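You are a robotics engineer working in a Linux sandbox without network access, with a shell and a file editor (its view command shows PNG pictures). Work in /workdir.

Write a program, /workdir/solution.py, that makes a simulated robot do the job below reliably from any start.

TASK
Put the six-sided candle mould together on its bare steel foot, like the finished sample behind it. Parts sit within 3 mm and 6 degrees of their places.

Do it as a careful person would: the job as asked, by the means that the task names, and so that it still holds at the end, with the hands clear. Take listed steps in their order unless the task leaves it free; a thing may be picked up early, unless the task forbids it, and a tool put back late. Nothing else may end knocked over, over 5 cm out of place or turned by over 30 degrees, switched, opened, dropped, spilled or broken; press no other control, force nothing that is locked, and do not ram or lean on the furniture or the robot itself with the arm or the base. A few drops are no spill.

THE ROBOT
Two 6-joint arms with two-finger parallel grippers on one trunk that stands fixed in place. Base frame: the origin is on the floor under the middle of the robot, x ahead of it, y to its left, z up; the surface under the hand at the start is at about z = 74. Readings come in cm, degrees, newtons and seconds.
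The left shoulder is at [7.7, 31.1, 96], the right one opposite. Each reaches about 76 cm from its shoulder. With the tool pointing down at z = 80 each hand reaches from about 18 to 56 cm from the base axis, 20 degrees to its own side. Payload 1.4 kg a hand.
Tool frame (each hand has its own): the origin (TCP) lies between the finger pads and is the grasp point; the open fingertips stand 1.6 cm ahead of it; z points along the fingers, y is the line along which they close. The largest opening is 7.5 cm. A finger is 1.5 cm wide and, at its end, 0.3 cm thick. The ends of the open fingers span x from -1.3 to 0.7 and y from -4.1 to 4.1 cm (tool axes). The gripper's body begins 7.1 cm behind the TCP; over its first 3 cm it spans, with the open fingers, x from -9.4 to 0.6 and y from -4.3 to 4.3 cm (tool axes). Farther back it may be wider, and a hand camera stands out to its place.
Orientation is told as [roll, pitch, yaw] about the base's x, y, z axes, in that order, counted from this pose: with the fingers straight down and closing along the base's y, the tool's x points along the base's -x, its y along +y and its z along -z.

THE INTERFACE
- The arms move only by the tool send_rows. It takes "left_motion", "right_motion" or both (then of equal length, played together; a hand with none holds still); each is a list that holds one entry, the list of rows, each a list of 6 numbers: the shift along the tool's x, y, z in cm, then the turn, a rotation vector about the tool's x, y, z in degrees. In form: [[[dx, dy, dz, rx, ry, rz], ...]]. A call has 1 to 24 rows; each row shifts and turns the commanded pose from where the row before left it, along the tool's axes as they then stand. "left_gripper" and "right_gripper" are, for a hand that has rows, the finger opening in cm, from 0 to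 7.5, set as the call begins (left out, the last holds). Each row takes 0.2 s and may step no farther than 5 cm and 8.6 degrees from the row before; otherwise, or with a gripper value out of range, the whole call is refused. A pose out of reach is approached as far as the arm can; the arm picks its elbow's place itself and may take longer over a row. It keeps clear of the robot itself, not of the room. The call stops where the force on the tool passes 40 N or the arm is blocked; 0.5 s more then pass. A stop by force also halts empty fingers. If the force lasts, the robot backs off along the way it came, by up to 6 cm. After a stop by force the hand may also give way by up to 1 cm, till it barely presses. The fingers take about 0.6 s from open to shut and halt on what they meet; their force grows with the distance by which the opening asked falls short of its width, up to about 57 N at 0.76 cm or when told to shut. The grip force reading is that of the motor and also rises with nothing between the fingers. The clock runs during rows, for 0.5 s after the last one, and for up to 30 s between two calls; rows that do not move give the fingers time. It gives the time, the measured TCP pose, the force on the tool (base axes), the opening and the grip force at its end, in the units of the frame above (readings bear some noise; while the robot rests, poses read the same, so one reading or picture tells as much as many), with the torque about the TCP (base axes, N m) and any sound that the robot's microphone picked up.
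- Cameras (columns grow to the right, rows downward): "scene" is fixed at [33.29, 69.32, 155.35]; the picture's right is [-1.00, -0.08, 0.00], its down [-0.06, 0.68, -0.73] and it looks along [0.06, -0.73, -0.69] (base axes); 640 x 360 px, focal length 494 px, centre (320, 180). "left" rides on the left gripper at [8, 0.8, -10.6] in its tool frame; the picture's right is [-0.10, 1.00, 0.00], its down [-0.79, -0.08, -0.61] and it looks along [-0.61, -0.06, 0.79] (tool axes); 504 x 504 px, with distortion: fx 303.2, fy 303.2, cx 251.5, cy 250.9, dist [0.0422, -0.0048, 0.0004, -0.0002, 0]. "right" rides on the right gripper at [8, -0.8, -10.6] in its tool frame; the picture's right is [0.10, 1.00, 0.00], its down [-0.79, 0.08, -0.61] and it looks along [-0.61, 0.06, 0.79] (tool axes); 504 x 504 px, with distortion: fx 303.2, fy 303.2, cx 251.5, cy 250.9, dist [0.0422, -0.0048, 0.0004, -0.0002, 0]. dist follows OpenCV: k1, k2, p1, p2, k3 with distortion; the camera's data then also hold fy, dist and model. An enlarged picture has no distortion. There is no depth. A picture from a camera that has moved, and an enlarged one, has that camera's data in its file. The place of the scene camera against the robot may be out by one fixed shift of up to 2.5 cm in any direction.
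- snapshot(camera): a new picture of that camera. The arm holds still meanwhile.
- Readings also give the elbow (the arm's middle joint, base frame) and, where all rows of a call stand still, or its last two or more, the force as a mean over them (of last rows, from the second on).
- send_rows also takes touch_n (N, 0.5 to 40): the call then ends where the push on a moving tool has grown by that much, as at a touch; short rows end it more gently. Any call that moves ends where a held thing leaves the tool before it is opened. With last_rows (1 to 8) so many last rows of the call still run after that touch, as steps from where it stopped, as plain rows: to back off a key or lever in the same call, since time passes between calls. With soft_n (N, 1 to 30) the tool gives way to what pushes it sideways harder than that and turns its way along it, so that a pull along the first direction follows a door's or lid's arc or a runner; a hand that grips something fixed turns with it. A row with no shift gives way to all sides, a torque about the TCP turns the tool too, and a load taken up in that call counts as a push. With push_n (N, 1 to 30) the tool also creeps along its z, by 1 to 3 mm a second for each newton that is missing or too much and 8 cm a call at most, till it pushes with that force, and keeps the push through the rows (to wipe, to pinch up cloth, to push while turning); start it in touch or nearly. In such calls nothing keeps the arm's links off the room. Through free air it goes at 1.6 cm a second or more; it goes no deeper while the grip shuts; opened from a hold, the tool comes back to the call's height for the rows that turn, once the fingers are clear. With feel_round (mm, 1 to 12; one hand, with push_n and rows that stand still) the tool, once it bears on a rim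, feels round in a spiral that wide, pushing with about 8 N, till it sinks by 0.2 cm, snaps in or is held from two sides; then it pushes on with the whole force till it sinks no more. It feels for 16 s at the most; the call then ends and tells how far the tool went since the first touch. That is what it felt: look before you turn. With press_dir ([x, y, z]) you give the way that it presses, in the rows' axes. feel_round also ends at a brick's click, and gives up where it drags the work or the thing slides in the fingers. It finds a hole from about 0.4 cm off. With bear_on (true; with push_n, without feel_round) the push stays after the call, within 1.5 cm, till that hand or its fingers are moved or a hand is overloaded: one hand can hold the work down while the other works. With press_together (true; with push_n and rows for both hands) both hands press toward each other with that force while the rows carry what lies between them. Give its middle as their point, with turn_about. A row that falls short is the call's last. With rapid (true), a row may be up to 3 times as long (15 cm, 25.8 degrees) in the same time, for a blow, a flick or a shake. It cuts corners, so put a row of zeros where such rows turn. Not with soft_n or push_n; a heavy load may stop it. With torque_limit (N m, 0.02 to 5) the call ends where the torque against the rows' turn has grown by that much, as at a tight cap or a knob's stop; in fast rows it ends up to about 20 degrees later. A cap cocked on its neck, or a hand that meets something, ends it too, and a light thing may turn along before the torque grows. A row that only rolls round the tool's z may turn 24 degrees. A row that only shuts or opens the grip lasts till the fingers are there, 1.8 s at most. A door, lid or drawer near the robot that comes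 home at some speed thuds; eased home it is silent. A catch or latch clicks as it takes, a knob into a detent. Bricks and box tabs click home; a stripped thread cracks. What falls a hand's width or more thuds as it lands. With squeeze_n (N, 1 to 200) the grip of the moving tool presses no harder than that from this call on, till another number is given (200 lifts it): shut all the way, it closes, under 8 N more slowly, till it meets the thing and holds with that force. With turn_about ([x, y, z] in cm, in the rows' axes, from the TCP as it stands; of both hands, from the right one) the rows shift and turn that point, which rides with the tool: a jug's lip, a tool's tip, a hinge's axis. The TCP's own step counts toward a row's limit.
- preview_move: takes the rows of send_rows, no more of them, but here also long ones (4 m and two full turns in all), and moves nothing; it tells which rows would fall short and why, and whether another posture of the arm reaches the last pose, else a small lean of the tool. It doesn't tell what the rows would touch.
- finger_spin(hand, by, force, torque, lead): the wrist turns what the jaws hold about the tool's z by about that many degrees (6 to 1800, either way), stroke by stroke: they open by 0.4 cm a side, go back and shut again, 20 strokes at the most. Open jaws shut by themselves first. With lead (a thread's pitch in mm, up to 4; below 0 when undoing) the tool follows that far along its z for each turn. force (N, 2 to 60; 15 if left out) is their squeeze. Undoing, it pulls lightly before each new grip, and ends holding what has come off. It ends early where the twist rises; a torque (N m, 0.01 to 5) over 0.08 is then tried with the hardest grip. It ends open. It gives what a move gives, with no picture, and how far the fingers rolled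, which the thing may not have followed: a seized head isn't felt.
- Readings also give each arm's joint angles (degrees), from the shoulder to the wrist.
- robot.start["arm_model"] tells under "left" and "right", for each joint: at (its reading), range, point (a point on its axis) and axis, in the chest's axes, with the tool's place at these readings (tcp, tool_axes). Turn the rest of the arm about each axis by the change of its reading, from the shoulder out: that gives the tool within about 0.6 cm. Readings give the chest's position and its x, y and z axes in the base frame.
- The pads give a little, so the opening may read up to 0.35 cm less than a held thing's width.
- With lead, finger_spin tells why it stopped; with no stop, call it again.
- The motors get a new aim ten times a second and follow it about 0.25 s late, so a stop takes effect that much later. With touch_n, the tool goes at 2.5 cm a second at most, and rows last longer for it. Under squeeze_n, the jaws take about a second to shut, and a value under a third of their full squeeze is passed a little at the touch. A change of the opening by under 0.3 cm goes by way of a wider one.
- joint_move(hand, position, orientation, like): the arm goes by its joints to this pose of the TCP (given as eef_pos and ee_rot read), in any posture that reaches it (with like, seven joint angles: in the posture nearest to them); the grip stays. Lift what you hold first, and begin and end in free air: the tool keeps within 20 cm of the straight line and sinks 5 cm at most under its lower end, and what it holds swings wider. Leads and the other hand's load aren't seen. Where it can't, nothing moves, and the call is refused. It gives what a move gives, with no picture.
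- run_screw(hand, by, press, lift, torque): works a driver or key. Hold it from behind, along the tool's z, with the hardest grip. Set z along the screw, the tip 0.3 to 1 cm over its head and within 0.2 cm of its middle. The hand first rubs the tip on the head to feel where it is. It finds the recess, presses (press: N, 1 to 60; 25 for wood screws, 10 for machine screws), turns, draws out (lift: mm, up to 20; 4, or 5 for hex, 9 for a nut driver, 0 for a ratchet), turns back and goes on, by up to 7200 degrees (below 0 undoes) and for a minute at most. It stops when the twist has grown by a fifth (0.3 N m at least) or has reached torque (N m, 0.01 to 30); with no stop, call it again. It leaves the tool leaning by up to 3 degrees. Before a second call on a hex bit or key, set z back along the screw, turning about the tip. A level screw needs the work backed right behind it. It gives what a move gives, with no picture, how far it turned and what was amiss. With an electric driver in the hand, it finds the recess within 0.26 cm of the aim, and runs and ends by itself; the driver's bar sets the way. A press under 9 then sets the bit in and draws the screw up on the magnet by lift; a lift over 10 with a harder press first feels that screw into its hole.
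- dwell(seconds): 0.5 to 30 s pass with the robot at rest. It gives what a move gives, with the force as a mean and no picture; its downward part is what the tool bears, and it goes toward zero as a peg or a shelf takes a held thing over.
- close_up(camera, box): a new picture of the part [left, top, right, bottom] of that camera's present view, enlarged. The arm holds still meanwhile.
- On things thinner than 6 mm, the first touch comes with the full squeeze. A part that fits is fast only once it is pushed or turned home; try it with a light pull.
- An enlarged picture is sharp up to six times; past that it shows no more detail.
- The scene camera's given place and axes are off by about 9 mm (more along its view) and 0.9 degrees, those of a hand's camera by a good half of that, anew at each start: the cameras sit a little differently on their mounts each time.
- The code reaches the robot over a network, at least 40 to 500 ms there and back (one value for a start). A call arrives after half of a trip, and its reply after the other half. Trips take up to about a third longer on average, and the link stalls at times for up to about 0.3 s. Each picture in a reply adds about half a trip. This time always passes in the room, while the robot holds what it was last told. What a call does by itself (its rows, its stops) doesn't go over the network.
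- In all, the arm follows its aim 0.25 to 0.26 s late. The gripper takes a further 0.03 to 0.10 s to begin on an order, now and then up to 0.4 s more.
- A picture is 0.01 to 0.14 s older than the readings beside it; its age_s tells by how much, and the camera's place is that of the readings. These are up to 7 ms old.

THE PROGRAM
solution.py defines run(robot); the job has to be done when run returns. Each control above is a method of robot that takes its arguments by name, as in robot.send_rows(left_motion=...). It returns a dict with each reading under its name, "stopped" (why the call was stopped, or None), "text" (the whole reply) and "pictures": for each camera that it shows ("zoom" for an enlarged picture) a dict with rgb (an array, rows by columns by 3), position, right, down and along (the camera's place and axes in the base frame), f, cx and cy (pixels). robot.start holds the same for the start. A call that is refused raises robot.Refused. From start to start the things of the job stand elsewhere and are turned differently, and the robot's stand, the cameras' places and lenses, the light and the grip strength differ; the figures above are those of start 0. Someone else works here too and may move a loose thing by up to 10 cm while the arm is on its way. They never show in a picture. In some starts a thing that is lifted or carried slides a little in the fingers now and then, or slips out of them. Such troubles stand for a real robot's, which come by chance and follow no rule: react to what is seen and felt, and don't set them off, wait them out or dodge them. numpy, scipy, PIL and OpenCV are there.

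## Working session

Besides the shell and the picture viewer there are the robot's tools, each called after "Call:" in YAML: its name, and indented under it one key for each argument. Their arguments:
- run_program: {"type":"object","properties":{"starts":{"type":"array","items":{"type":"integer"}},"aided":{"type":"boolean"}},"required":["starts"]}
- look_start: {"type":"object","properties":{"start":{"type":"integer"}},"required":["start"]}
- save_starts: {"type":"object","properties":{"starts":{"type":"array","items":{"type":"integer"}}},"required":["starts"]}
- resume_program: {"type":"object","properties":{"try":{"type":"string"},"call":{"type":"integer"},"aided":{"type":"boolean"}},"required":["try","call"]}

Start 0 reads:
time: 0.0
left_eef_pos: [26.23, 46.36, 98.23]
left_ee_rot: [0.6, 0.4, 0.2]
left_ft_force: [0.0, -0.1, -0.2]
left_moment: [0.0, 0.04, 0.0]
left_opening: 7.5
left_gripper_force: 0.0
left_joint angles: [-33.2, 5.1, 0.0, 98.8, 76.1, 90.7, -33.0]
left_elbow: [9.61, 32.4, 122.31]
right_eef_pos: [35.09, -17.95, 95.97]
right_ee_rot: [0.6, -0.1, 0.2]
right_ft_force: [-0.3, 0.5, -0.4]
right_moment: [0.06, -0.02, 0.01]
right_opening: 7.5
right_gripper_force: 0.0
right_joint angles: [19.6, 18.2, 0.0, 87.9, 73.5, 89.5, 19.3]
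right_elbow: [15.71, -26.6, 121.09]
chest position: [-0.0, 0.01, 96.01]
chest axes: [[1.0, 0.0, 0.0], [0.0, 1.0, 0.0], [0.0, 0.0, 1.0]]
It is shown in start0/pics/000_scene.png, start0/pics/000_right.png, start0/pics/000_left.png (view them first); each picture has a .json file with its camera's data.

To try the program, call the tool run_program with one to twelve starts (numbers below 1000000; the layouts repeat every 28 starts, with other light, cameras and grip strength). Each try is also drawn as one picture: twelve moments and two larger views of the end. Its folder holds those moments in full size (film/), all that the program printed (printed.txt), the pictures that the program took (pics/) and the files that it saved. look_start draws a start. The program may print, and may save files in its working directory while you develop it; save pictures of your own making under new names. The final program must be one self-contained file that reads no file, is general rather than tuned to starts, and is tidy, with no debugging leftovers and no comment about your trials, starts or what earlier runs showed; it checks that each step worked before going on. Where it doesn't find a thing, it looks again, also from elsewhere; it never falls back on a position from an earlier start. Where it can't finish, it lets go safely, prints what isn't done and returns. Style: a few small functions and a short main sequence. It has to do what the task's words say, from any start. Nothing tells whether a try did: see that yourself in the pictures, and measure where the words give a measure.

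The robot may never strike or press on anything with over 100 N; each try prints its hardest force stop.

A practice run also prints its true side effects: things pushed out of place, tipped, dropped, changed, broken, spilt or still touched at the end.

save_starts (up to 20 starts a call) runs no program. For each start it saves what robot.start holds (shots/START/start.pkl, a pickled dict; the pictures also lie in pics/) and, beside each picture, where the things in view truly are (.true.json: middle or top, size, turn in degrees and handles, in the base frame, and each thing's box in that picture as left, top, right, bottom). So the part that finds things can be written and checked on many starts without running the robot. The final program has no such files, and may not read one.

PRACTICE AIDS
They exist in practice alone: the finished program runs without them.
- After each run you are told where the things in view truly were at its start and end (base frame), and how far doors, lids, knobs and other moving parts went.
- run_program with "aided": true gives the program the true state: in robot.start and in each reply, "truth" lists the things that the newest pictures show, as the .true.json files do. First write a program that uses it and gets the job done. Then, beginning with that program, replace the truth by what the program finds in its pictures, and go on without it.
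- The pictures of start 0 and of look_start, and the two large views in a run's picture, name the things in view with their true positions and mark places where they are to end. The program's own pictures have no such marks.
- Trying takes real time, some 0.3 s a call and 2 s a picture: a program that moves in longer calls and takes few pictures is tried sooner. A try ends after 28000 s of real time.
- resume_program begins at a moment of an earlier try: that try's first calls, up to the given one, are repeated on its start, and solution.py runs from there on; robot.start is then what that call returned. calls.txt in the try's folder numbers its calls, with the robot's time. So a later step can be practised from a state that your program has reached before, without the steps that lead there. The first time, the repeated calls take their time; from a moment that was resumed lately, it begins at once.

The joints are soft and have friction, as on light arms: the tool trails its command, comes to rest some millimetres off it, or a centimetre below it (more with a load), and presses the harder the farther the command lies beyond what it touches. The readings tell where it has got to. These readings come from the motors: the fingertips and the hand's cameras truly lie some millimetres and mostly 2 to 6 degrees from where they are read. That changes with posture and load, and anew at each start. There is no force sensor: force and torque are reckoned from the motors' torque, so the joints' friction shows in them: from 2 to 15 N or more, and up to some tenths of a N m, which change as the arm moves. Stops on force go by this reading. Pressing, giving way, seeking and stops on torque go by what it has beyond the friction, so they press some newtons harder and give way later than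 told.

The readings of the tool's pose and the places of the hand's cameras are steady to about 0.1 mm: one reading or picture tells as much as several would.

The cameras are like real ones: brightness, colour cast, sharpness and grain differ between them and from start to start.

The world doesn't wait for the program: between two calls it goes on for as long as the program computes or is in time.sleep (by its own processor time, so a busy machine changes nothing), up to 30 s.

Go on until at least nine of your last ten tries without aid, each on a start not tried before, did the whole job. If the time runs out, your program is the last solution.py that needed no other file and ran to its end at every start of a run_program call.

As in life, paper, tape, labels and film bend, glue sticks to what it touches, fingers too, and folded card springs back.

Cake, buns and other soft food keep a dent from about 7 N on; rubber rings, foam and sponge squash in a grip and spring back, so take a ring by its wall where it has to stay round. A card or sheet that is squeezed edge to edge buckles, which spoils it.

```bash
cd /workdir; ls -laR . | head -50; cat start0/pics/*.json; nproc; free -g; python3 -c "import cv2, numpy, scipy; print(cv2.__version__, numpy.__version__, scipy.__version__)"; pip list 2>/dev/null
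```

```text
.:
total 16
drwxr-xr-x  4 agent agent 4096 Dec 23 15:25 .
drwxr-xr-x 22 root  root  4096 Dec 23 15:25 ..
drwxr-xr-x  2 agent agent 4096 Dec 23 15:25 pics
drwxr-xr-x  3 agent agent 4096 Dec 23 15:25 start0

./pics:
total 8
drwxr-xr-x 2 agent agent 4096 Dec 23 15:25 .
drwxr-xr-x 4 agent agent 4096 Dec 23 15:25 ..

./start0:
total 12
drwxr-xr-x 3 agent agent 4096 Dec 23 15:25 .
drwxr-xr-x 4 agent agent 4096 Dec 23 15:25 ..
drwxr-xr-x 2 agent agent 4096 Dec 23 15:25 pics

./start0/pics:
total 960
drwxr-xr-x 2 agent agent   4096 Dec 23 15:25 .
drwxr-xr-x 3 agent agent   4096 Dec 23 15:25 ..
-rw-r--r-- 1 agent agent    275 Jan  1  1970 000_left.json
-rw-r--r-- 1 agent agent 305911 Jan  1  1970 000_left.png
-rw-r--r-- 1 agent agent    276 Jan  1  1970 000_right.json
-rw-r--r-- 1 agent agent 334633 Jan  1  1970 000_right.png
-rw-r--r-- 1 agent agent    197 Jan  1  1970 000_scene.json
-rw-r--r-- 1 agent agent 316275 Jan  1  1970 000_scene.png
{"position": [18.19, 46.96, 108.84], "right": [0.0944, 0.9955, 0.009], "down": [0.7911, -0.0806, 0.6063], "along": [0.6044, -0.0501, -0.7951], "f": 303.2, "cx": 251.5, "cy": 250.9, "fy": 303.2, "dist": [0.0422, -0.0048, 0.0004, -0.0002, 0], "model": "radial", "age_s": 0.119}{"position": [27.12, -18.89, 106.58], "right": [-0.1006, 0.9949, 0.0087], "down": [0.7848, 0.0739, 0.6153], "along": [0.6115, 0.0688, -0.7882], "f": 303.2, "cx": 251.5, "cy": 250.9, "fy": 303.2, "dist": [0.0422, -0.0048, 0.0004, -0.0002, 0], "model": "radial", "age_s": 0.097}{"position": [33.29, 69.32, 155.35], "right": [-0.9964, -0.0848, 0.0], "down": [-0.0581, 0.6827, -0.7284], "along": [0.0618, -0.7257, -0.6852], "f": 494.5, "cx": 320.0, "cy": 180.0, "age_s": 0.101}2
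               total        used        free      shared  buff/cache   available
Mem:               3           0           3           0           0           3
Swap:              0           0           0
4.12.0 2.3.5 1.16.1
```

View /workdir/start0/pics/000_scene.png

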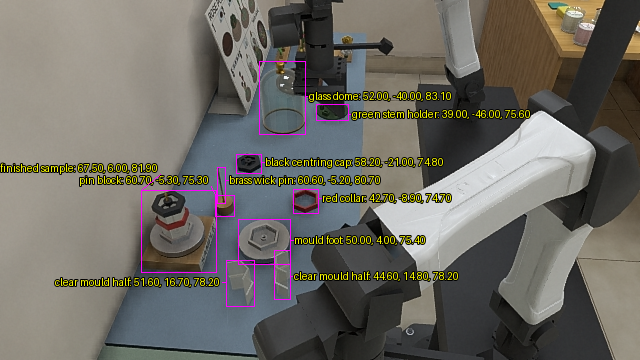

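View /workdir/start0/pics/000_right.png

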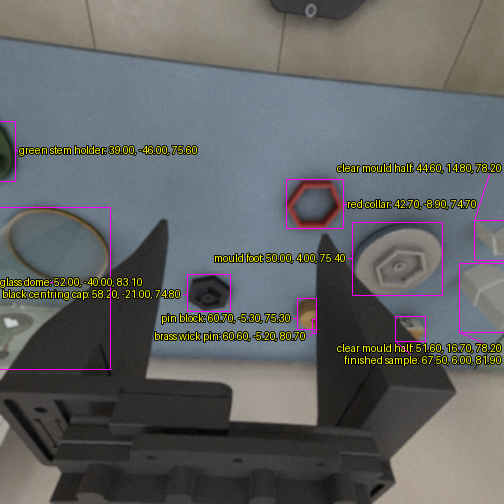

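View /workdir/start0/pics/000_left.png

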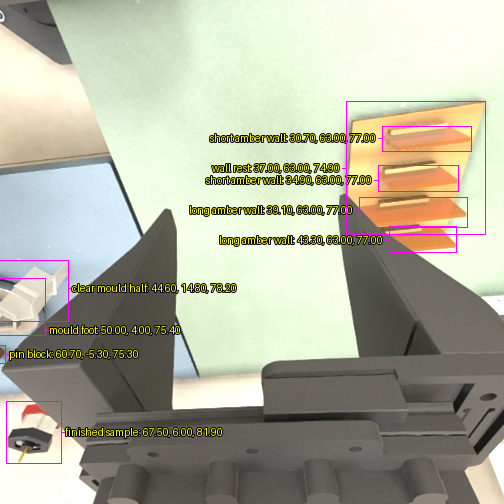

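Call:
save_starts:
  starts: [0,1,2,3,4,5,6,7,8,9,10,11,12,13,14,15,16,17,18,19]

```text
shots/0: start.pkl, pics/000_scene.true.json, pics/000_right.true.json, pics/000_left.true.json
shots/1: start.pkl, pics/000_scene.true.json, pics/000_right.true.json, pics/000_left.true.json
shots/2: start.pkl, pics/000_scene.true.json, pics/000_right.true.json, pics/000_left.true.json
shots/3: start.pkl, pics/000_scene.true.json, pics/000_right.true.json, pics/000_left.true.json
shots/4: start.pkl, pics/000_scene.true.json, pics/000_right.true.json, pics/000_left.true.json
shots/5: start.pkl, pics/000_scene.true.json, pics/000_right.true.json, pics/000_left.true.json
shots/6: start.pkl, pics/000_scene.true.json, pics/000_right.true.json, pics/000_left.true.json
shots/7: start.pkl, pics/000_scene.true.json, pics/000_right.true.json, pics/000_left.true.json
shots/8: start.pkl, pics/000_scene.true.json, pics/000_right.true.json, pics/000_left.true.json
shots/9: start.pkl, pics/000_scene.true.json, pics/000_right.true.json, pics/000_left.true.json
shots/10: start.pkl, pics/000_scene.true.json, pics/000_right.true.json, pics/000_left.true.json
shots/11: start.pkl, pics/000_scene.true.json, pics/000_right.true.json, pics/000_left.true.json
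shots/12: start.pkl, pics/000_scene.true.json, pics/000_right.true.json, pics/000_left.true.json
shots/13: start.pkl, pics/000_scene.true.json, pics/000_right.true.json, pics/000_left.true.json
shots/14: start.pkl, pics/000_scene.true.json, pics/000_right.true.json, pics/000_left.true.json
shots/15: start.pkl, pics/000_scene.true.json, pics/000_right.true.json, pics/000_left.true.json
shots/16: start.pkl, pics/000_scene.true.json, pics/000_right.true.json, pics/000_left.true.json
shots/17: start.pkl, pics/000_scene.true.json, pics/000_right.true.json, pics/000_left.true.json
shots/18: start.pkl, pics/000_scene.true.json, pics/000_right.true.json, pics/000_left.true.json
shots/19: start.pkl, pics/000_scene.true.json, pics/000_right.true.json, pics/000_left.true.json
```

Call:
look_start:
  start: 1

```text
time: 0.0
left_eef_pos: [28.17, 42.92, 95.65]
left_ee_rot: [0.6, 0.8, 0.1]
left_ft_force: [0.0, 0.0, 0.0]
left_moment: [-0.03, 0.01, -0.01]
left_opening: 7.49
left_gripper_force: 0.1
left_joint angles: [-25.4, 5.7, 0.0, 104.1, 70.6, 90.9, -25.4]
left_elbow: [10.19, 32.01, 122.31]
right_eef_pos: [31.65, -23.51, 101.62]
right_ee_rot: [0.5, -0.1, 0.0]
right_ft_force: [0.5, -0.2, -0.4]
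right_moment: [0.02, -0.01, 0.01]
right_opening: 7.49
right_gripper_force: 0.0
right_joint angles: [11.9, 8.0, 0.0, 87.7, 84.1, 89.5, 11.9]
right_elbow: [11.61, -28.79, 122.09]
chest position: [0.0, 0.0, 96.0]
chest axes: [[1.0, 0.0, 0.0], [0.0, 1.0, 0.0], [0.0, 0.0, 1.0]]
pictures: runs/002_start1/pics/000_scene.png, runs/002_start1/pics/000_right.png, runs/002_start1/pics/000_left.png
```

```bash
cd /workdir; cat shots/0/pics/000_scene.true.json; echo; cat shots/1/pics/000_scene.true.json; echo; python3 -c "
import pickle
d=pickle.load(open('shots/0/start.pkl','rb'))
for k,v in d.items():
    if k=='pictures':
        for c,p in v.items(): print(c,{a:(b if a!='rgb' else b.shape) for a,b in p.items()})
    else: print(k,v)
"
```

```text
{"time_s": 0.0, "things": [{"name": "brass wick pin", "centre": [60.6, -5.2, 80.7], "size": [0.4, 0.4, 12.5], "yaw": -117.0, "tilt": 2, "foot_top_z": [74.5, 87.0], "box": [217, 167, 225, 203]}, {"name": "clear mould half", "centre": [44.6, 14.8, 78.2], "size": [6.0, 2.6, 8.5], "yaw": -85.0, "tilt": 0, "foot_top_z": [74.0, 82.5], "box": [274, 250, 290, 299]}, {"name": "clear mould half", "centre": [51.6, 16.7, 78.2], "size": [6.0, 2.6, 8.5], "yaw": 137.0, "tilt": 0, "foot_top_z": [74.0, 82.5], "box": [226, 260, 254, 306]}, {"name": "red collar", "centre": [42.7, -8.9, 74.7], "size": [6.6, 5.7, 1.4], "yaw": 35.0, "tilt": 0, "foot_top_z": [74.0, 75.4], "box": [293, 189, 318, 213]}, {"name": "black centring cap", "centre": [58.2, -21.0, 74.8], "size": [6.5, 5.6, 1.6], "yaw": -71.0, "tilt": 0, "foot_top_z": [74.0, 75.6], "box": [236, 154, 261, 173]}, {"name": "short amber wall", "centre": [30.7, 63.0, 77.0], "size": [6.5, 0.4, 4.4], "yaw": -90.0, "tilt": 0, "foot_top_z": [74.8, 79.2]}, {"name": "short amber wall", "centre": [34.9, 63.0, 77.0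], "size": [6.5, 0.4, 4.4], "yaw": -90.0, "tilt": 0, "foot_top_z": [74.8, 79.2]}, {"name": "long amber wall", "centre": [39.1, 63.0, 77.0], "size": [10.5, 0.4, 4.4], "yaw": -90.0, "tilt": 0, "foot_top_z": [74.8, 79.2]}, {"name": "glass dome", "centre": [52.0, -40.0, 83.1], "size": [11.7, 11.7, 18.3], "yaw": -90.0, "tilt": 0, "foot_top_z": [74.0, 92.3], "box": [259, 61, 305, 134]}, {"name": "wall rest", "centre": [37.0, 63.0, 74.9], "size": [13.0, 16.5, 1.8], "yaw": -90.0, "tilt": 0, "foot_top_z": [74.0, 75.8]}, {"name": "long amber wall", "centre": [43.3, 63.0, 77.0], "size": [10.5, 0.4, 4.4], "yaw": -90.0, "tilt": 0, "foot_top_z": [74.8, 79.2]}, {"name": "mould foot", "centre": [50.0, 4.0, 75.4], "size": [11.0, 11.0, 2.9], "yaw": -90.0, "tilt": 0, "foot_top_z": [74.0, 76.9], "box": [238, 219, 290, 264]}, {"name": "green stem holder", "centre": [39.0, -46.0, 75.6], "size": [9.2, 9.2, 3.2], "yaw": -90.0, "tilt": 0, "foot_top_z": [74.0, 77.2], "box": [316, 104, 348, 120]}, {"name": "pin block", "centre": [60.7, -5.3, 75.3], "size": [4.0, 4.0, 2.6], "yaw": -117.0, "tilt": 0, "foot_top_z": [74.0, 76.6], "box": [215, 195, 234, 216]}, {"name": "finished sample", "centre": [67.5, 6.0, 81.9], "size": [13.0, 12.0, 15.7], "yaw": -90.0, "tilt": 0, "foot_top_z": [74.0, 89.7], "box": [141, 190, 216, 272]}]}
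{"time_s": 0.0, "things": [{"name": "brass wick pin", "centre": [51.3, -18.0, 80.7], "size": [0.4, 0.4, 12.5], "yaw": -125.0, "tilt": 2, "foot_top_z": [74.5, 87.0], "box": [224, 155, 232, 188]}, {"name": "clear mould half", "centre": [50.6, 8.1, 78.2], "size": [6.0, 2.6, 8.5], "yaw": -91.0, "tilt": 0, "foot_top_z": [74.0, 82.5], "box": [246, 254, 265, 299]}, {"name": "clear mould half", "centre": [56.5, 6.4, 78.2], "size": [6.0, 2.6, 8.5], "yaw": 79.0, "tilt": 0, "foot_top_z": [74.0, 82.5], "box": [212, 255, 231, 302]}, {"name": "red collar", "centre": [38.4, -3.5, 74.7], "size": [6.6, 5.7, 1.4], "yaw": 58.0, "tilt": 0, "foot_top_z": [74.0, 75.4], "box": [286, 215, 316, 242]}, {"name": "black centring cap", "centre": [54.5, -33.1, 74.8], "size": [6.5, 5.6, 1.6], "yaw": 8.0, "tilt": 0, "foot_top_z": [74.0, 75.6], "box": [196, 141, 222, 162]}, {"name": "short amber wall", "centre": [30.7, 53.0, 77.0], "size": [6.5, 0.4, 4.4], "yaw": -90.0, "tilt": 0, "foot_top_z": [74.8, 79.2]}, {"name": "short amber wall", "centre": [34.9, 53.0, 77.0], "size": [6.5, 0.4, 4.4], "yaw": -90.0, "tilt": 0, "foot_top_z": [74.8, 79.2]}, {"name": "long amber wall", "centre": [39.1, 53.0, 77.0], "size": [10.5, 0.4, 4.4], "yaw": -90.0, "tilt": 0, "foot_top_z": [74.8, 79.2]}, {"name": "wall rest", "centre": [37.0, 53.0, 74.9], "size": [13.0, 16.5, 1.8], "yaw": -90.0, "tilt": 0, "foot_top_z": [74.0, 75.8]}, {"name": "long amber wall", "centre": [43.3, 53.0, 77.0], "size": [10.5, 0.4, 4.4], "yaw": -90.0, "tilt": 0, "foot_top_z": [74.8, 79.2]}, {"name": "pin block", "centre": [51.4, -18.1, 75.3], "size": [4.0, 4.0, 2.6], "yaw": -125.0, "tilt": 0, "foot_top_z": [74.0, 76.6], "box": [222, 180, 241, 201]}, {"name": "mould foot", "centre": [50.0, -6.0, 75.4], "size": [11.0, 11.0, 2.9], "yaw": -90.0, "tilt":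 0, "foot_top_z": [74.0, 76.9], "box": [220, 209, 272, 254]}, {"name": "glass dome", "centre": [52.0, -50.0, 83.1], "size": [11.7, 11.7, 18.3], "yaw": -90.0, "tilt": 0, "foot_top_z": [74.0, 92.3], "box": [181, 50, 232, 124]}, {"name": "green stem holder", "centre": [39.0, -56.0, 75.6], "size": [9.2, 9.2, 3.2], "yaw": -90.0, "tilt": 0, "foot_top_z": [74.0, 77.2], "box": [237, 76, 270, 99]}]}
stopped None
text time: 0.0
left_eef_pos: [26.23, 46.36, 98.23]
left_ee_rot: [0.6, 0.4, 0.2]
left_ft_force: [0.0, -0.1, -0.2]
left_moment: [0.0, 0.04, 0.0]
left_opening: 7.5
left_gripper_force: 0.0
left_joint angles: [-33.2, 5.1, 0.0, 98.8, 76.1, 90.7, -33.0]
left_elbow: [9.61, 32.4, 122.31]
right_eef_pos: [35.09, -17.95, 95.97]
right_ee_rot: [0.6, -0.1, 0.2]
right_ft_force: [-0.3, 0.5, -0.4]
right_moment: [0.06, -0.02, 0.01]
right_opening: 7.5
right_gripper_force: 0.0
right_joint angles: [19.6, 18.2, 0.0, 87.9, 73.5, 89.5, 19.3]
right_elbow: [15.71, -26.6, 121.09]
chest position: [-0.0, 0.01, 96.01]
chest axes: [[1.0, 0.0, 0.0], [0.0, 1.0, 0.0], [0.0, 0.0, 1.0]]
time 0.0
left_eef_pos [26.23, 46.36, 98.23]
left_ee_rot [0.6, 0.4, 0.2]
left_ft_force [0.0, -0.1, -0.2]
left_moment [0.0, 0.04, 0.0]
left_opening 7.5
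left_gripper_force 0.0
left_joint angles [-33.2, 5.1, 0.0, 98.8, 76.1, 90.7, -33.0]
left_elbow [9.61, 32.4, 122.31]
right_eef_pos [35.09, -17.95, 95.97]
right_ee_rot [0.6, -0.1, 0.2]
right_ft_force [-0.3, 0.5, -0.4]
right_moment [0.06, -0.02, 0.01]
right_opening 7.5
right_gripper_force 0.0
right_joint angles [19.6, 18.2, 0.0, 87.9, 73.5, 89.5, 19.3]
right_elbow [15.71, -26.6, 121.09]
chest position [-0.0, 0.01, 96.01]
chest axes [[1.0, 0.0, 0.0], [0.0, 1.0, 0.0], [0.0, 0.0, 1.0]]
scene {'position': array([ 33.29,  69.32, 155.35]), 'right': array([-0.9964, -0.0848,  0.    ]), 'down': array([-0.0581,  0.6827, -0.7284]), 'along': array([ 0.0618, -0.7257, -0.6852]), 'f': 494.5, 'cx': 320.0, 'cy': 180.0, 'age_s': 0.101, 'rgb': (360, 640, 3)}
right {'position': array([ 27.12, -18.89, 106.58]), 'right': array([-0.1006,  0.9949,  0.0087]), 'down': array([0.7848, 0.0739, 0.6153]), 'along': array([ 0.6115,  0.0688, -0.7882]), 'f': 303.2, 'cx': 251.5, 'cy': 250.9, 'fy': 303.2, 'dist': array([ 0.0422, -0.0048,  0.0004, -0.0002,  0.    ]), 'model': 'radial', 'age_s': 0.097, 'rgb': (504, 504, 3)}
left {'position': array([ 18.19,  46.96, 108.84]), 'right': array([0.0944, 0.9955, 0.009 ]), 'down': array([ 0.7911, -0.0806,  0.6063]), 'along': array([ 0.6044, -0.0501, -0.7951]), 'f': 303.2, 'cx': 251.5, 'cy': 250.9, 'fy': 303.2, 'dist': array([ 0.0422, -0.0048,  0.0004, -0.0002,  0.    ]), 'model': 'radial', 'age_s': 0.119, 'rgb': (504, 504, 3)}
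arm_model {'left': {'at': [-33.24, 5.12, 0.0, 98.8, 76.1, 90.71, -33.02], 'range': [[-148.0, 173.0], [-88.0, 118.0], [0.0, 0.0], [2.0, 175.0], [-88.0, 88.0], [2.0, 178.0], [-118.0, 118.0]], 'point': [[6.0, 30.0, -4.09], [7.67, 31.09, 0.0], [7.67, 31.09, 0.0], [9.64, 32.39, 26.29], [30.74, 46.21, 26.22], [34.04, 48.38, 18.82], [30.71, 46.25, 15.29]], 'axis': [[0.0, 0.0, -1.0], [-0.5482, 0.8364, 0.0], [0.0, 0.0, 0.0], [-0.5482, 0.8364, 0.0], [-0.5482, 0.8364, 0.0], [0.8364, 0.5482, -0.0005], [0.0072, -0.0101, 0.9999]], 'slides': [False, False, False, False, False, False, False], 'tcp': [26.22, 46.36, 2.23], 'tool_axes': [[-1.0, -0.0038, 0.0072], [-0.0038, 0.9999, 0.0101], [-0.0072, 0.0101, -0.9999]]}, 'right': {'at': [19.57, 18.23, 0.0, 87.92, 73.54, 89.52, 19.33], 'range': [[-148.0, 173.0], [-88.0, 118.0], [0.0, 0.0], [2.0, 175.0], [-88.0, 88.0], [2.0, 178.0], [-118.0, 118.0]], 'point': [[6.0, -30.0, -4.09], [7.88, -29.33, 0.0], [7.88, -29.33, 0.0], [15.67, -26.56, 25.07], [39.41, -18.12, 24.02], [43.17, -16.79, 16.65], [39.46, -18.08, 13.09]], 'axis': [[0.0, 0.0, 1.0], [-0.3349, 0.9423, 0.0], [0.0, 0.0, 0.0], [-0.3349, 0.9423, 0.0], [-0.3349, 0.9423, 0.0], [-0.9422, -0.3349, -0.0055], [0.0024, 0.0097, -1.0]], 'slides': [False, False, False, False, False, False, False], 'tcp': [35.09, -17.97, -0.02], 'tool_axes': [[-1.0, -0.0041, -0.0024], [-0.0041, 0.9999, 0.0097], [0.0024, 0.0097, -1.0]]}}
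```

Call:
save_starts:
  starts: [20,21,22,23,24,25,26,27]

```text
shots/20: start.pkl, pics/000_scene.true.json, pics/000_right.true.json, pics/000_left.true.json
shots/21: start.pkl, pics/000_scene.true.json, pics/000_right.true.json, pics/000_left.true.json
shots/22: start.pkl, pics/000_scene.true.json, pics/000_right.true.json, pics/000_left.true.json
shots/23: start.pkl, pics/000_scene.true.json, pics/000_right.true.json, pics/000_left.true.json
shots/24: start.pkl, pics/000_scene.true.json, pics/000_right.true.json, pics/000_left.true.json
shots/25: start.pkl, pics/000_scene.true.json, pics/000_right.true.json, pics/000_left.true.json
shots/26: start.pkl, pics/000_scene.true.json, pics/000_right.true.json, pics/000_left.true.json
shots/27: start.pkl, pics/000_scene.true.json, pics/000_right.true.json, pics/000_left.true.json
```

View /workdir/runs/002_start1/pics/000_scene.png

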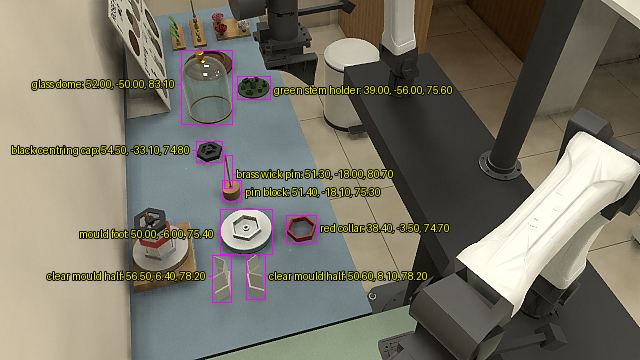

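```bash
cd /workdir; cat > lay.py <<'E'
import json,pickle,numpy as np
for s in range(28):
    th={}
    allt=[]
    for c in ['scene','left','right']:
        for t in json.load(open(f'shots/{s}/pics/000_{c}.true.json'))['things']:
            k=(t['name'],tuple(t['centre']))
            th[k]=t
    d=pickle.load(open(f'shots/{s}/start.pkl','rb'))
    o=f'{s:2d} '
    for n in ['mould foot','clear mould half','red collar','black centring cap','brass wick pin','finished sample','glass dome']:
        for k,t in th.items():
            if k[0]==n: o+=f"{n.split()[-1]}({t['centre'][0]},{t['centre'][1]},{t['centre'][2]},{t['yaw']:.0f}) "
    print(o)
    print('     cam',d['pictures']['scene']['position'],d['pictures']['scene']['f'],d['left_eef_pos'],d['right_eef_pos'],d['chest position'], sorted(set(k[0] for k in th)-{'mould foot','clear mould half','red collar','black centring cap','brass wick pin','finished sample','pin block','glass dome','long amber wall','short amber wall','wall rest','green stem holder'}))
E
python3 lay.py
python3 -c "
import pickle,numpy as np,cv2
for b in range(0,28,12):
    ims=[pickle.load(open(f'shots/{s}/start.pkl','rb'))['pictures']['scene']['rgb'] for s in range(b,min(b+12,28))]
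    while len(ims)<12: ims.append(ims[0]*0)
    cv2.imwrite(f'pics/sc{b}.png',np.vstack([np.hstack(ims[i:i+3]) for i in range(0,12,3)])[:,:,::-1])
"
```

```text
 0 foot(50.0,4.0,75.4,-90) half(44.6,14.8,78.2,-85) half(51.6,16.7,78.2,137) collar(42.7,-8.9,74.7,35) cap(58.2,-21.0,74.8,-71) pin(60.6,-5.2,80.7,-117) sample(67.5,6.0,81.9,-90) dome(52.0,-40.0,83.1,-90) 
     cam [ 33.29  69.32 155.35] 494.5 [26.23, 46.36, 98.23] [35.09, -17.95, 95.97] [-0.0, 0.01, 96.01] []
 1 foot(50.0,-6.0,75.4,-90) half(50.6,8.1,78.2,-91) half(56.5,6.4,78.2,79) collar(38.4,-3.5,74.7,58) cap(54.5,-33.1,74.8,8) pin(51.3,-18.0,80.7,-125) dome(52.0,-50.0,83.1,-90) 
     cam [ 53.02  57.1  161.31] 494.5 [28.17, 42.92, 95.65] [31.65, -23.51, 101.62] [0.0, 0.0, 96.0] []
 2 foot(50.0,-6.0,75.4,-90) half(47.1,12.1,78.2,-152) half(39.0,-18.7,78.2,-95) collar(52.5,-27.8,74.7,-33) cap(37.4,-4.5,74.8,41) pin(49.2,-19.0,80.7,-83) dome(52.0,-50.0,83.1,-90) 
     cam [ 53.44 -97.48 157.68] 494.5 [27.12, 4.16, 96.12] [30.57, -24.81, 99.87] [-0.0, 0.0, 95.98] []
 3 foot(45.0,4.0,75.4,-90) half(35.7,20.6,78.2,154) half(46.0,16.6,78.2,141) collar(59.1,-13.1,74.7,-22) cap(32.3,5.8,74.8,-114) pin(43.6,-7.8,80.7,-87) sample(62.5,6.0,81.9,-90) dome(47.0,-40.0,83.1,-90) 
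     cam [ 44.06  86.69 155.35] 494.5 [30.18, 14.17, 100.29] [27.61, -43.87, 95.88] [-0.0, -0.0, 95.99] ['leaflet', 'walnut base']
 4 foot(40.0,-1.0,75.4,-90) half(26.1,-5.9,78.2,159) half(35.1,-15.7,78.2,-176) collar(25.2,17.6,74.7,93) cap(47.1,-23.0,74.8,-34) pin(47.6,-12.0,80.7,-82) sample(57.5,1.0,81.9,-90) dome(42.0,-45.0,83.1,-90) 
     cam [ 23.39  98.05 149.22] 494.5 [27.05, 3.48, 96.17] [32.47, -22.68, 101.26] [-0.01, -0.0, 95.99] []
 5 foot(40.0,-6.0,75.4,-90) half(39.2,6.3,78.2,-160) half(48.6,12.0,78.2,82) collar(25.1,5.0,74.7,18) cap(29.0,-19.5,74.8,-163) pin(38.4,-22.4,80.7,-69) sample(57.5,-4.0,81.9,-90) dome(42.0,-50.0,83.1,-90) 
     cam [ 51.71  77.98 181.41] 494.5 [27.79, 43.76, 95.92] [33.23, -21.47, 96.0] [-0.0, -0.0, 96.02] []
 6 foot(55.0,-6.0,75.4,-90) half(43.4,1.3,78.2,48) half(42.0,-8.8,78.2,31) collar(54.1,-32.0,74.7,-164) cap(44.3,-26.6,74.8,55) pin(59.7,-20.7,80.7,-100) dome(57.0,-50.0,83.1,-90) 
     cam [ 41.56  45.63 138.95] 494.5 [27.28, 2.56, 96.08] [30.06, -25.54, 95.99] [-0.02, 0.0, 95.99] []
 7 foot(45.0,-6.0,75.4,-90) half(30.8,-6.3,78.2,-71) half(41.4,10.0,78.2,29) collar(43.6,-20.1,74.7,115) cap(42.3,-32.7,74.8,-49) pin(54.9,-14.5,80.7,-78) sample(62.5,-4.0,81.9,-90) dome(47.0,-50.0,83.1,-90) 
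     cam [ 36.72  42.66 147.54] 494.5 [26.79, 4.89, 96.11] [36.03, -29.12, 96.01] [0.0, -0.01, 96.0] []
 8 foot(50.0,4.0,75.4,-90) half(37.8,13.4,78.2,-104) half(57.5,-6.6,78.2,178) collar(45.7,16.1,74.7,131) cap(35.5,2.4,74.8,3) pin(49.5,-9.7,80.7,-102) sample(67.5,6.0,81.9,-90) dome(52.0,-40.0,83.1,-90) 
     cam [ 55.18  43.25 146.24] 494.5 [30.25, 13.93, 96.0] [30.53, -13.39, 95.98] [-0.0, 0.0, 96.01] []
 9 foot(45.0,-1.0,75.4,-90) half(46.2,9.6,78.2,83) half(37.2,11.0,78.2,157) collar(47.2,-17.4,74.7,-91) cap(33.9,2.5,74.8,1) pin(59.4,-9.0,80.7,-87) sample(62.5,1.0,81.9,-90) dome(47.0,-45.0,83.1,-90) 
     cam [ 51.18 -75.48 166.48] 494.5 [35.52, 17.57, 96.11] [29.77, -14.87, 102.29] [-0.01, 0.01, 95.99] []
10 foot(55.0,4.0,75.4,-90) half(43.5,20.1,78.2,-1) half(55.8,15.5,78.2,26) collar(44.7,-6.7,74.7,84) cap(46.4,-20.6,74.8,-59) pin(55.1,-8.7,80.7,-62) dome(57.0,-40.0,83.1,-90) 
     cam [ 49.95 -55.63 139.68] 404.1 [26.01, 46.36, 101.32] [30.28, -14.08, 96.02] [-0.0, -0.02, 95.98] []
11 foot(45.0,-1.0,75.4,-90) half(29.7,-20.7,78.2,64) half(39.4,15.6,78.2,-13) collar(38.4,-20.0,74.7,46) cap(29.4,-6.3,74.8,-128) pin(46.9,-14.4,80.7,-82) sample(62.5,1.0,81.9,-90) dome(47.0,-45.0,83.1,-90) 
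     cam [  1.62 -90.31 150.75] 494.5 [32.07, 9.07, 96.02] [34.42, -19.47, 96.02] [-0.0, -0.0, 96.0] []
12 foot(50.0,-6.0,75.4,-90) half(39.2,12.6,78.2,102) half(53.1,6.7,78.2,-65) collar(37.0,-8.8,74.7,-177) cap(45.4,-19.9,74.8,-104) pin(55.0,-17.4,80.7,-87) 
     cam [ 59.61  62.09 150.2 ] 494.5 [27.91, 43.7, 95.88] [28.18, -17.4, 102.42] [0.01, 0.0, 96.0] []
13 foot(50.0,9.0,75.4,-90) half(52.8,27.5,78.2,66) half(42.2,29.1,78.2,63) collar(43.7,19.2,74.7,-179) cap(47.7,-6.1,74.8,129) pin(58.6,-2.9,80.7,-108) sample(67.5,11.0,81.9,-90) dome(52.0,-35.0,83.1,-90) 
     cam [ 52.19 -59.38 147.94] 494.5 [31.41, 24.23, 100.11] [29.6, -40.83, 95.63] [0.01, 0.01, 95.98] ['leaflet', 'short stem', 'walnut base']
14 foot(50.0,9.0,75.4,-90) half(40.3,22.3,78.2,108) half(55.0,27.6,78.2,-178) collar(40.0,-7.1,74.7,141) cap(47.2,-18.2,74.8,-23) pin(59.0,-1.9,80.7,-74) sample(67.5,11.0,81.9,-90) dome(52.0,-35.0,83.1,-90) 
     cam [ 52.7  -38.04 152.66] 398.6 [32.36, 22.72, 95.98] [31.13, -11.85, 96.08] [0.0, -0.0, 96.01] []
15 foot(40.0,-6.0,75.4,-90) half(27.8,-7.4,78.2,22) half(29.8,5.7,78.2,-32) collar(42.8,-24.1,74.7,-28) cap(30.0,-22.7,74.8,58) pin(52.9,-15.9,80.7,-61) sample(57.5,-4.0,81.9,-90) dome(42.0,-50.0,83.1,-90) 
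     cam [ 15.44 -71.51 130.94] 494.5 [27.38, 3.19, 96.19] [34.13, -31.97, 96.0] [-0.02, 0.0, 95.99] []
16 foot(45.0,-6.0,75.4,-90) half(43.7,10.9,78.2,-50) half(43.5,-18.4,78.2,16) collar(33.0,-15.6,74.7,-105) cap(50.5,-29.8,74.8,-107) pin(51.7,-15.6,80.7,-82) sample(62.5,-4.0,81.9,-90) dome(47.0,-50.0,83.1,-90) 
     cam [ 49.57  57.63 133.45] 494.5 [26.64, 6.05, 96.04] [32.33, -22.54, 95.95] [0.01, 0.01, 96.0] []
17 foot(50.0,9.0,75.4,-90) half(56.8,25.0,78.2,58) half(46.1,19.4,78.2,11) collar(35.7,12.2,74.7,-177) cap(48.0,-11.3,74.8,-94) pin(55.3,-6.4,80.7,-75) dome(52.0,-35.0,83.1,-90) 
     cam [ 53.65 -59.08 153.78] 494.5 [27.95, 18.81, 101.84] [28.41, -42.62, 98.6] [0.0, -0.0, 96.0] ['leaflet', 'short stem', 'walnut base']
18 foot(50.0,-1.0,75.4,-90) half(41.5,15.9,78.2,-158) half(38.0,-6.8,78.2,-131) collar(39.8,-19.4,74.7,-45) cap(54.2,-21.7,74.8,176) pin(51.2,-14.3,80.7,-117) sample(67.5,1.0,81.9,-90) dome(52.0,-45.0,83.1,-90) 
     cam [ 43.73  48.32 149.86] 494.5 [25.94, 8.3, 101.27] [37.6, -21.55, 95.97] [-0.01, 0.01, 96.01] []
19 foot(45.0,9.0,75.4,-90) half(47.3,28.6,78.2,13) half(55.0,22.9,78.2,-15) collar(31.9,10.2,74.7,178) cap(38.8,-12.5,74.8,-106) pin(46.2,-2.5,80.7,-86) sample(62.5,11.0,81.9,-90) dome(47.0,-35.0,83.1,-90) 
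     cam [ 43.82  69.5  126.37] 494.5 [31.87, 23.67, 96.0] [32.1, -8.7, 96.02] [-0.01, 0.01, 96.0] []
20 foot(50.0,-1.0,75.4,-90) half(49.3,13.1,78.2,-145) half(41.1,10.0,78.2,58) collar(35.7,-22.0,74.7,53) cap(48.8,-18.4,74.8,-129) pin(58.8,-15.5,80.7,-93) sample(67.5,1.0,81.9,-90) dome(52.0,-45.0,83.1,-90) 
     cam [ 60.79  38.71 143.25] 473.6 [32.03, 9.23, 96.04] [36.87, -25.82, 96.01] [-0.0, -0.01, 95.99] []
21 foot(40.0,9.0,75.4,-90) half(28.3,2.6,78.2,81) half(33.7,22.5,78.2,-180) collar(25.4,26.8,74.7,-72) cap(45.6,-3.3,74.8,-166) pin(36.5,-9.6,80.7,-79) sample(57.5,11.0,81.9,-90) dome(42.0,-35.0,83.1,-90) 
     cam [ -2.88  85.94 158.78] 494.5 [28.6, 17.71, 100.87] [29.45, -41.49, 95.86] [-0.02, 0.0, 96.0] ['leaflet', 'stem rest', 'walnut base']
22 foot(50.0,4.0,75.4,-90) half(48.2,21.4,78.2,-22) half(35.5,17.0,78.2,22) collar(37.8,7.0,74.7,44) cap(41.1,-8.3,74.8,49) pin(50.8,-10.6,80.7,-117) sample(67.5,6.0,81.9,-90) dome(52.0,-40.0,83.1,-90) 
     cam [ 49.89 -64.96 146.49] 494.5 [34.48, 18.46, 95.91] [27.86, -43.72, 95.75] [-0.01, 0.02, 96.01] ['walnut base']
23 foot(45.0,9.0,75.4,-90) half(39.0,28.8,78.2,-165) half(32.9,19.2,78.2,-178) collar(32.6,-9.7,74.7,173) cap(45.5,-10.9,74.8,66) pin(53.4,-2.7,80.7,-75) sample(62.5,11.0,81.9,-90) dome(47.0,-35.0,83.1,-90) 
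     cam [ 54.96 -62.44 144.01] 494.5 [32.71, 21.89, 95.93] [28.2, -43.36, 95.79] [0.0, -0.01, 96.0] ['leaflet', 'short stem', 'stem rest', 'walnut base']
24 foot(40.0,-1.0,75.4,-90) half(38.1,18.1,78.2,137) half(47.0,12.5,78.2,92) collar(27.1,5.9,74.7,-124) cap(29.6,-12.1,74.8,157) pin(49.6,-16.4,80.7,-73) sample(57.5,1.0,81.9,-90) dome(42.0,-45.0,83.1,-90) 
     cam [ 30.34  -4.2  167.27] 494.5 [34.42, 19.18, 96.03] [31.0, -12.14, 99.18] [0.01, 0.0, 95.99] []
25 foot(50.0,4.0,75.4,-90) half(56.7,20.8,78.2,14) half(43.2,16.4,78.2,79) collar(36.2,-3.3,74.7,96) cap(33.8,6.4,74.8,-93) pin(56.7,-11.0,80.7,-129) sample(67.5,6.0,81.9,-90) dome(52.0,-40.0,83.1,-90) 
     cam [ 32.94  67.45 127.01] 494.5 [28.01, 18.15, 101.22] [31.31, -11.3, 95.92] [0.0, -0.0, 95.99] []
26 foot(55.0,-6.0,75.4,-90) half(40.4,7.8,78.2,50) half(40.6,-10.9,78.2,136) collar(48.0,-18.8,74.7,-173) cap(51.6,8.1,74.8,47) pin(57.6,-21.1,80.7,-114) dome(57.0,-50.0,83.1,-90) 
     cam [ 45.14 -79.77 148.3 ] 494.5 [32.34, 8.8, 96.03] [29.42, -55.81, 96.11] [-0.0, 0.0, 96.02] ['short stem', 'walnut base']
27 foot(45.0,4.0,75.4,-90) half(42.3,21.5,78.2,-171) half(41.5,-5.7,78.2,-167) collar(38.5,-16.2,74.7,132) cap(54.8,-18.6,74.8,77) pin(56.9,-8.4,80.7,-84) sample(62.5,6.0,81.9,-90) dome(47.0,-40.0,83.1,-90) 
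     cam [ 43.42  57.08 145.03] 494.5 [26.72, 6.63, 96.01] [29.34, -15.85, 102.2] [0.01, 0.01, 96.0] []
```

View /workdir/pics/sc0.png

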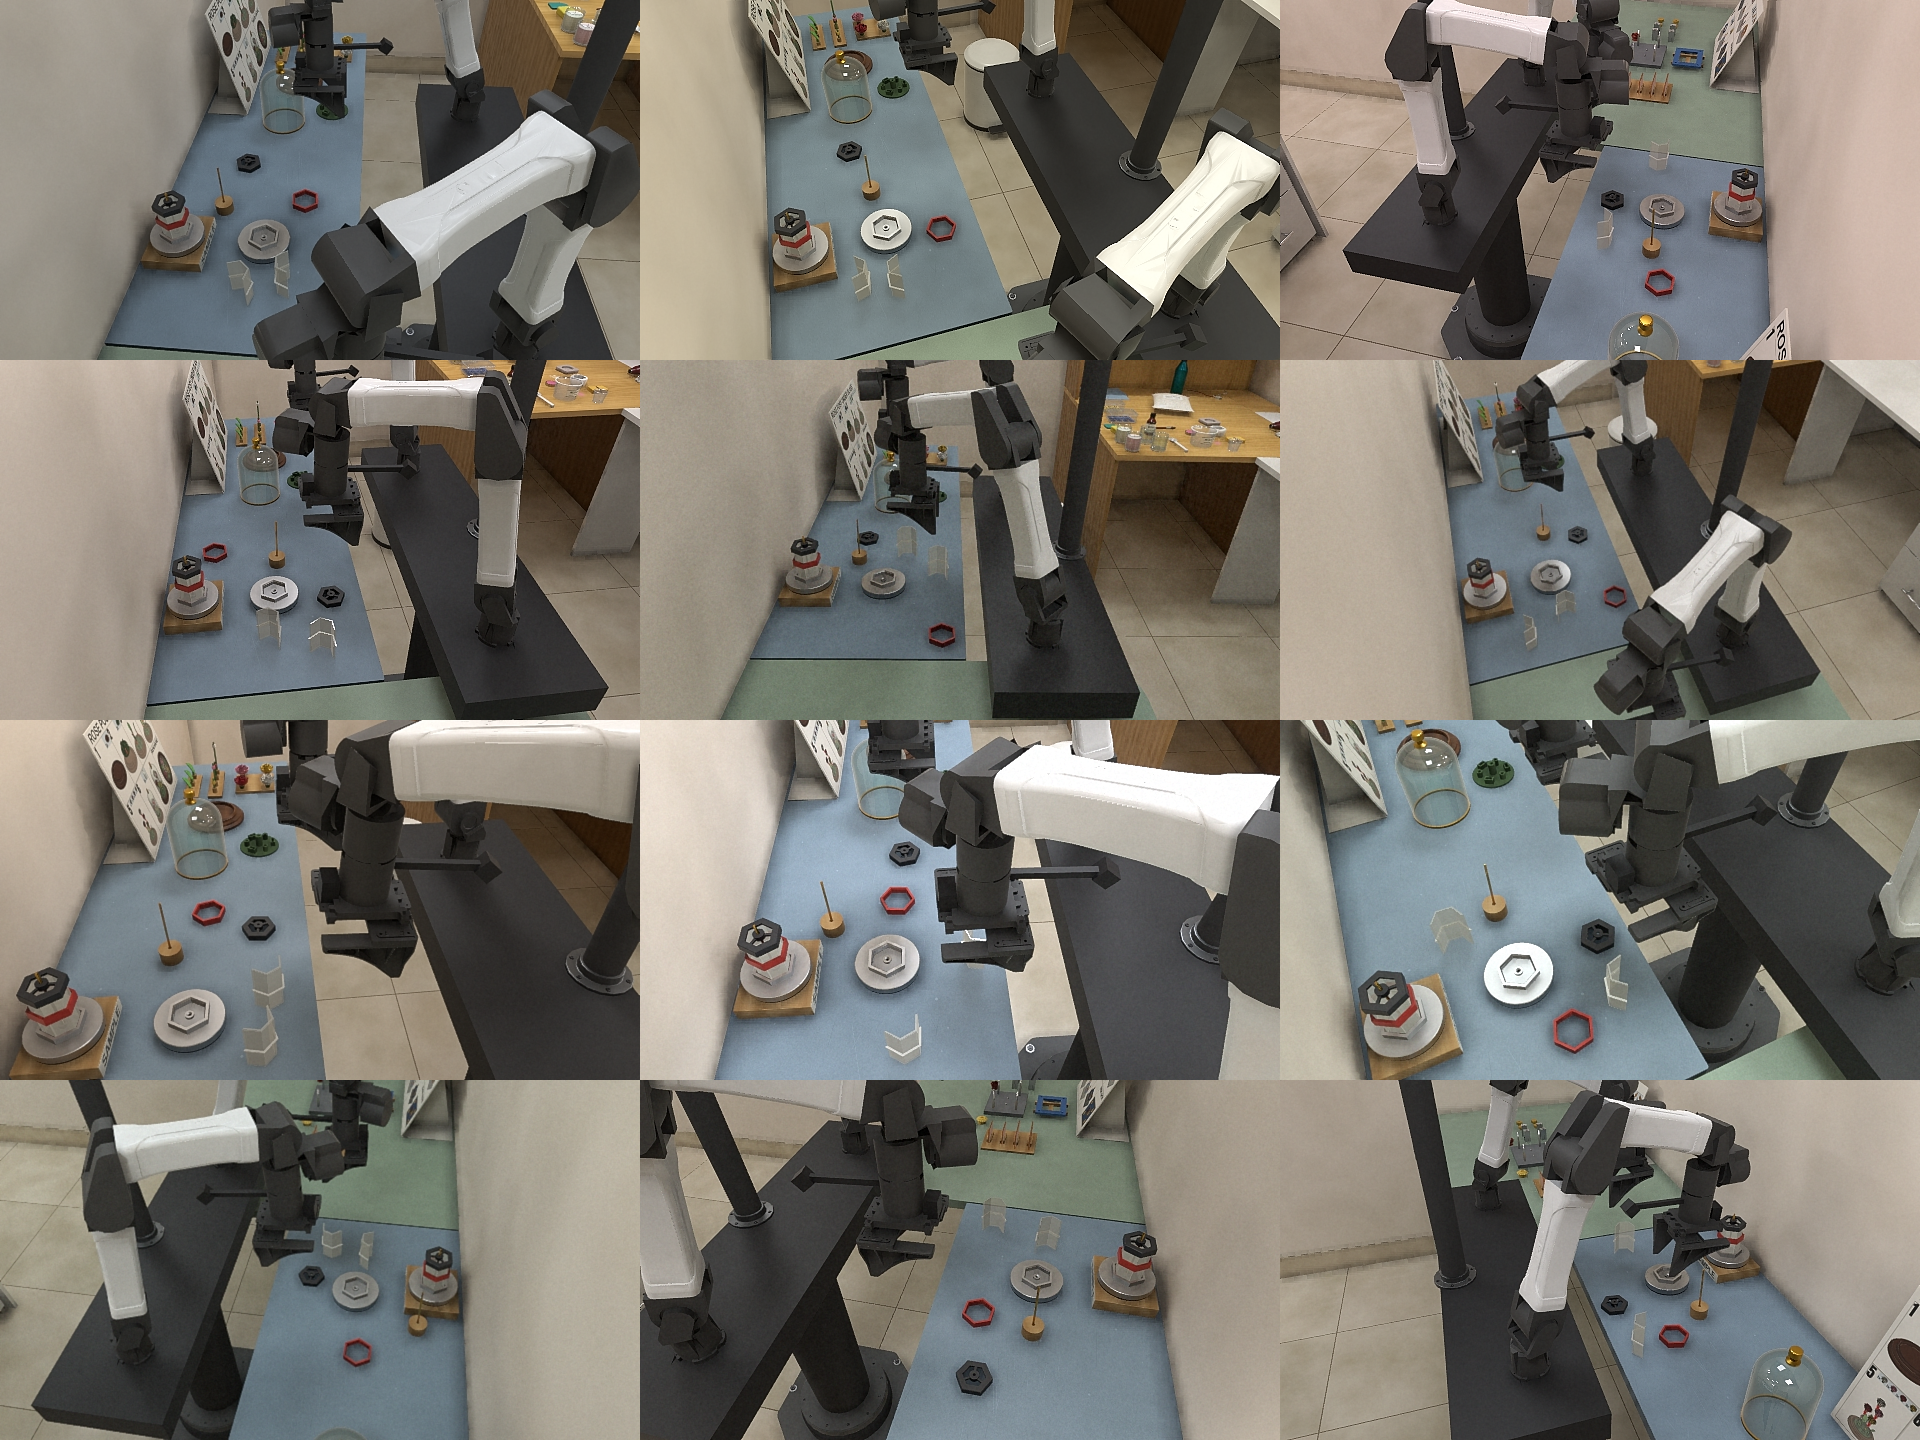

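```bash
cd /workdir; cat > solution.py <<'E'
import numpy as np, json
def run(robot):
    print([m for m in dir(robot) if not m.startswith('_')])
    tr=robot.start['truth']
    print(tr if not isinstance(tr,dict) else tr.keys())
    p=robot.start['pictures']['scene']
    things = tr['things'] if isinstance(tr,dict) and 'things' in tr else tr
    def proj(X):
        d=np.array(X)-p['position']; z=d@p['along']
        return p['cx']+p['f']*(d@p['right'])/z, p['cy']+p['f']*(d@p['down'])/z
    for t in things:
        if t['name'] in ('finished sample','mould foot','clear mould half','red collar','black centring cap','brass wick pin'):
            u,v=proj(t['centre'])
            h=62 if t['name']=='finished sample' else 45
            try:
                r=robot.close_up(camera='scene',box=[int(max(0,u-h)),int(max(0,v-h)),int(min(640,u+h)),int(min(360,v+h))])
                z=r['pictures']['zoom']
                print(t['name'],{k:(v if k!='rgb' else v.shape) for k,v in z.items()}, r['time'] if 'time' in r else r.keys())
            except Exception as e: print(e)
E
```

```text
(no output)
```

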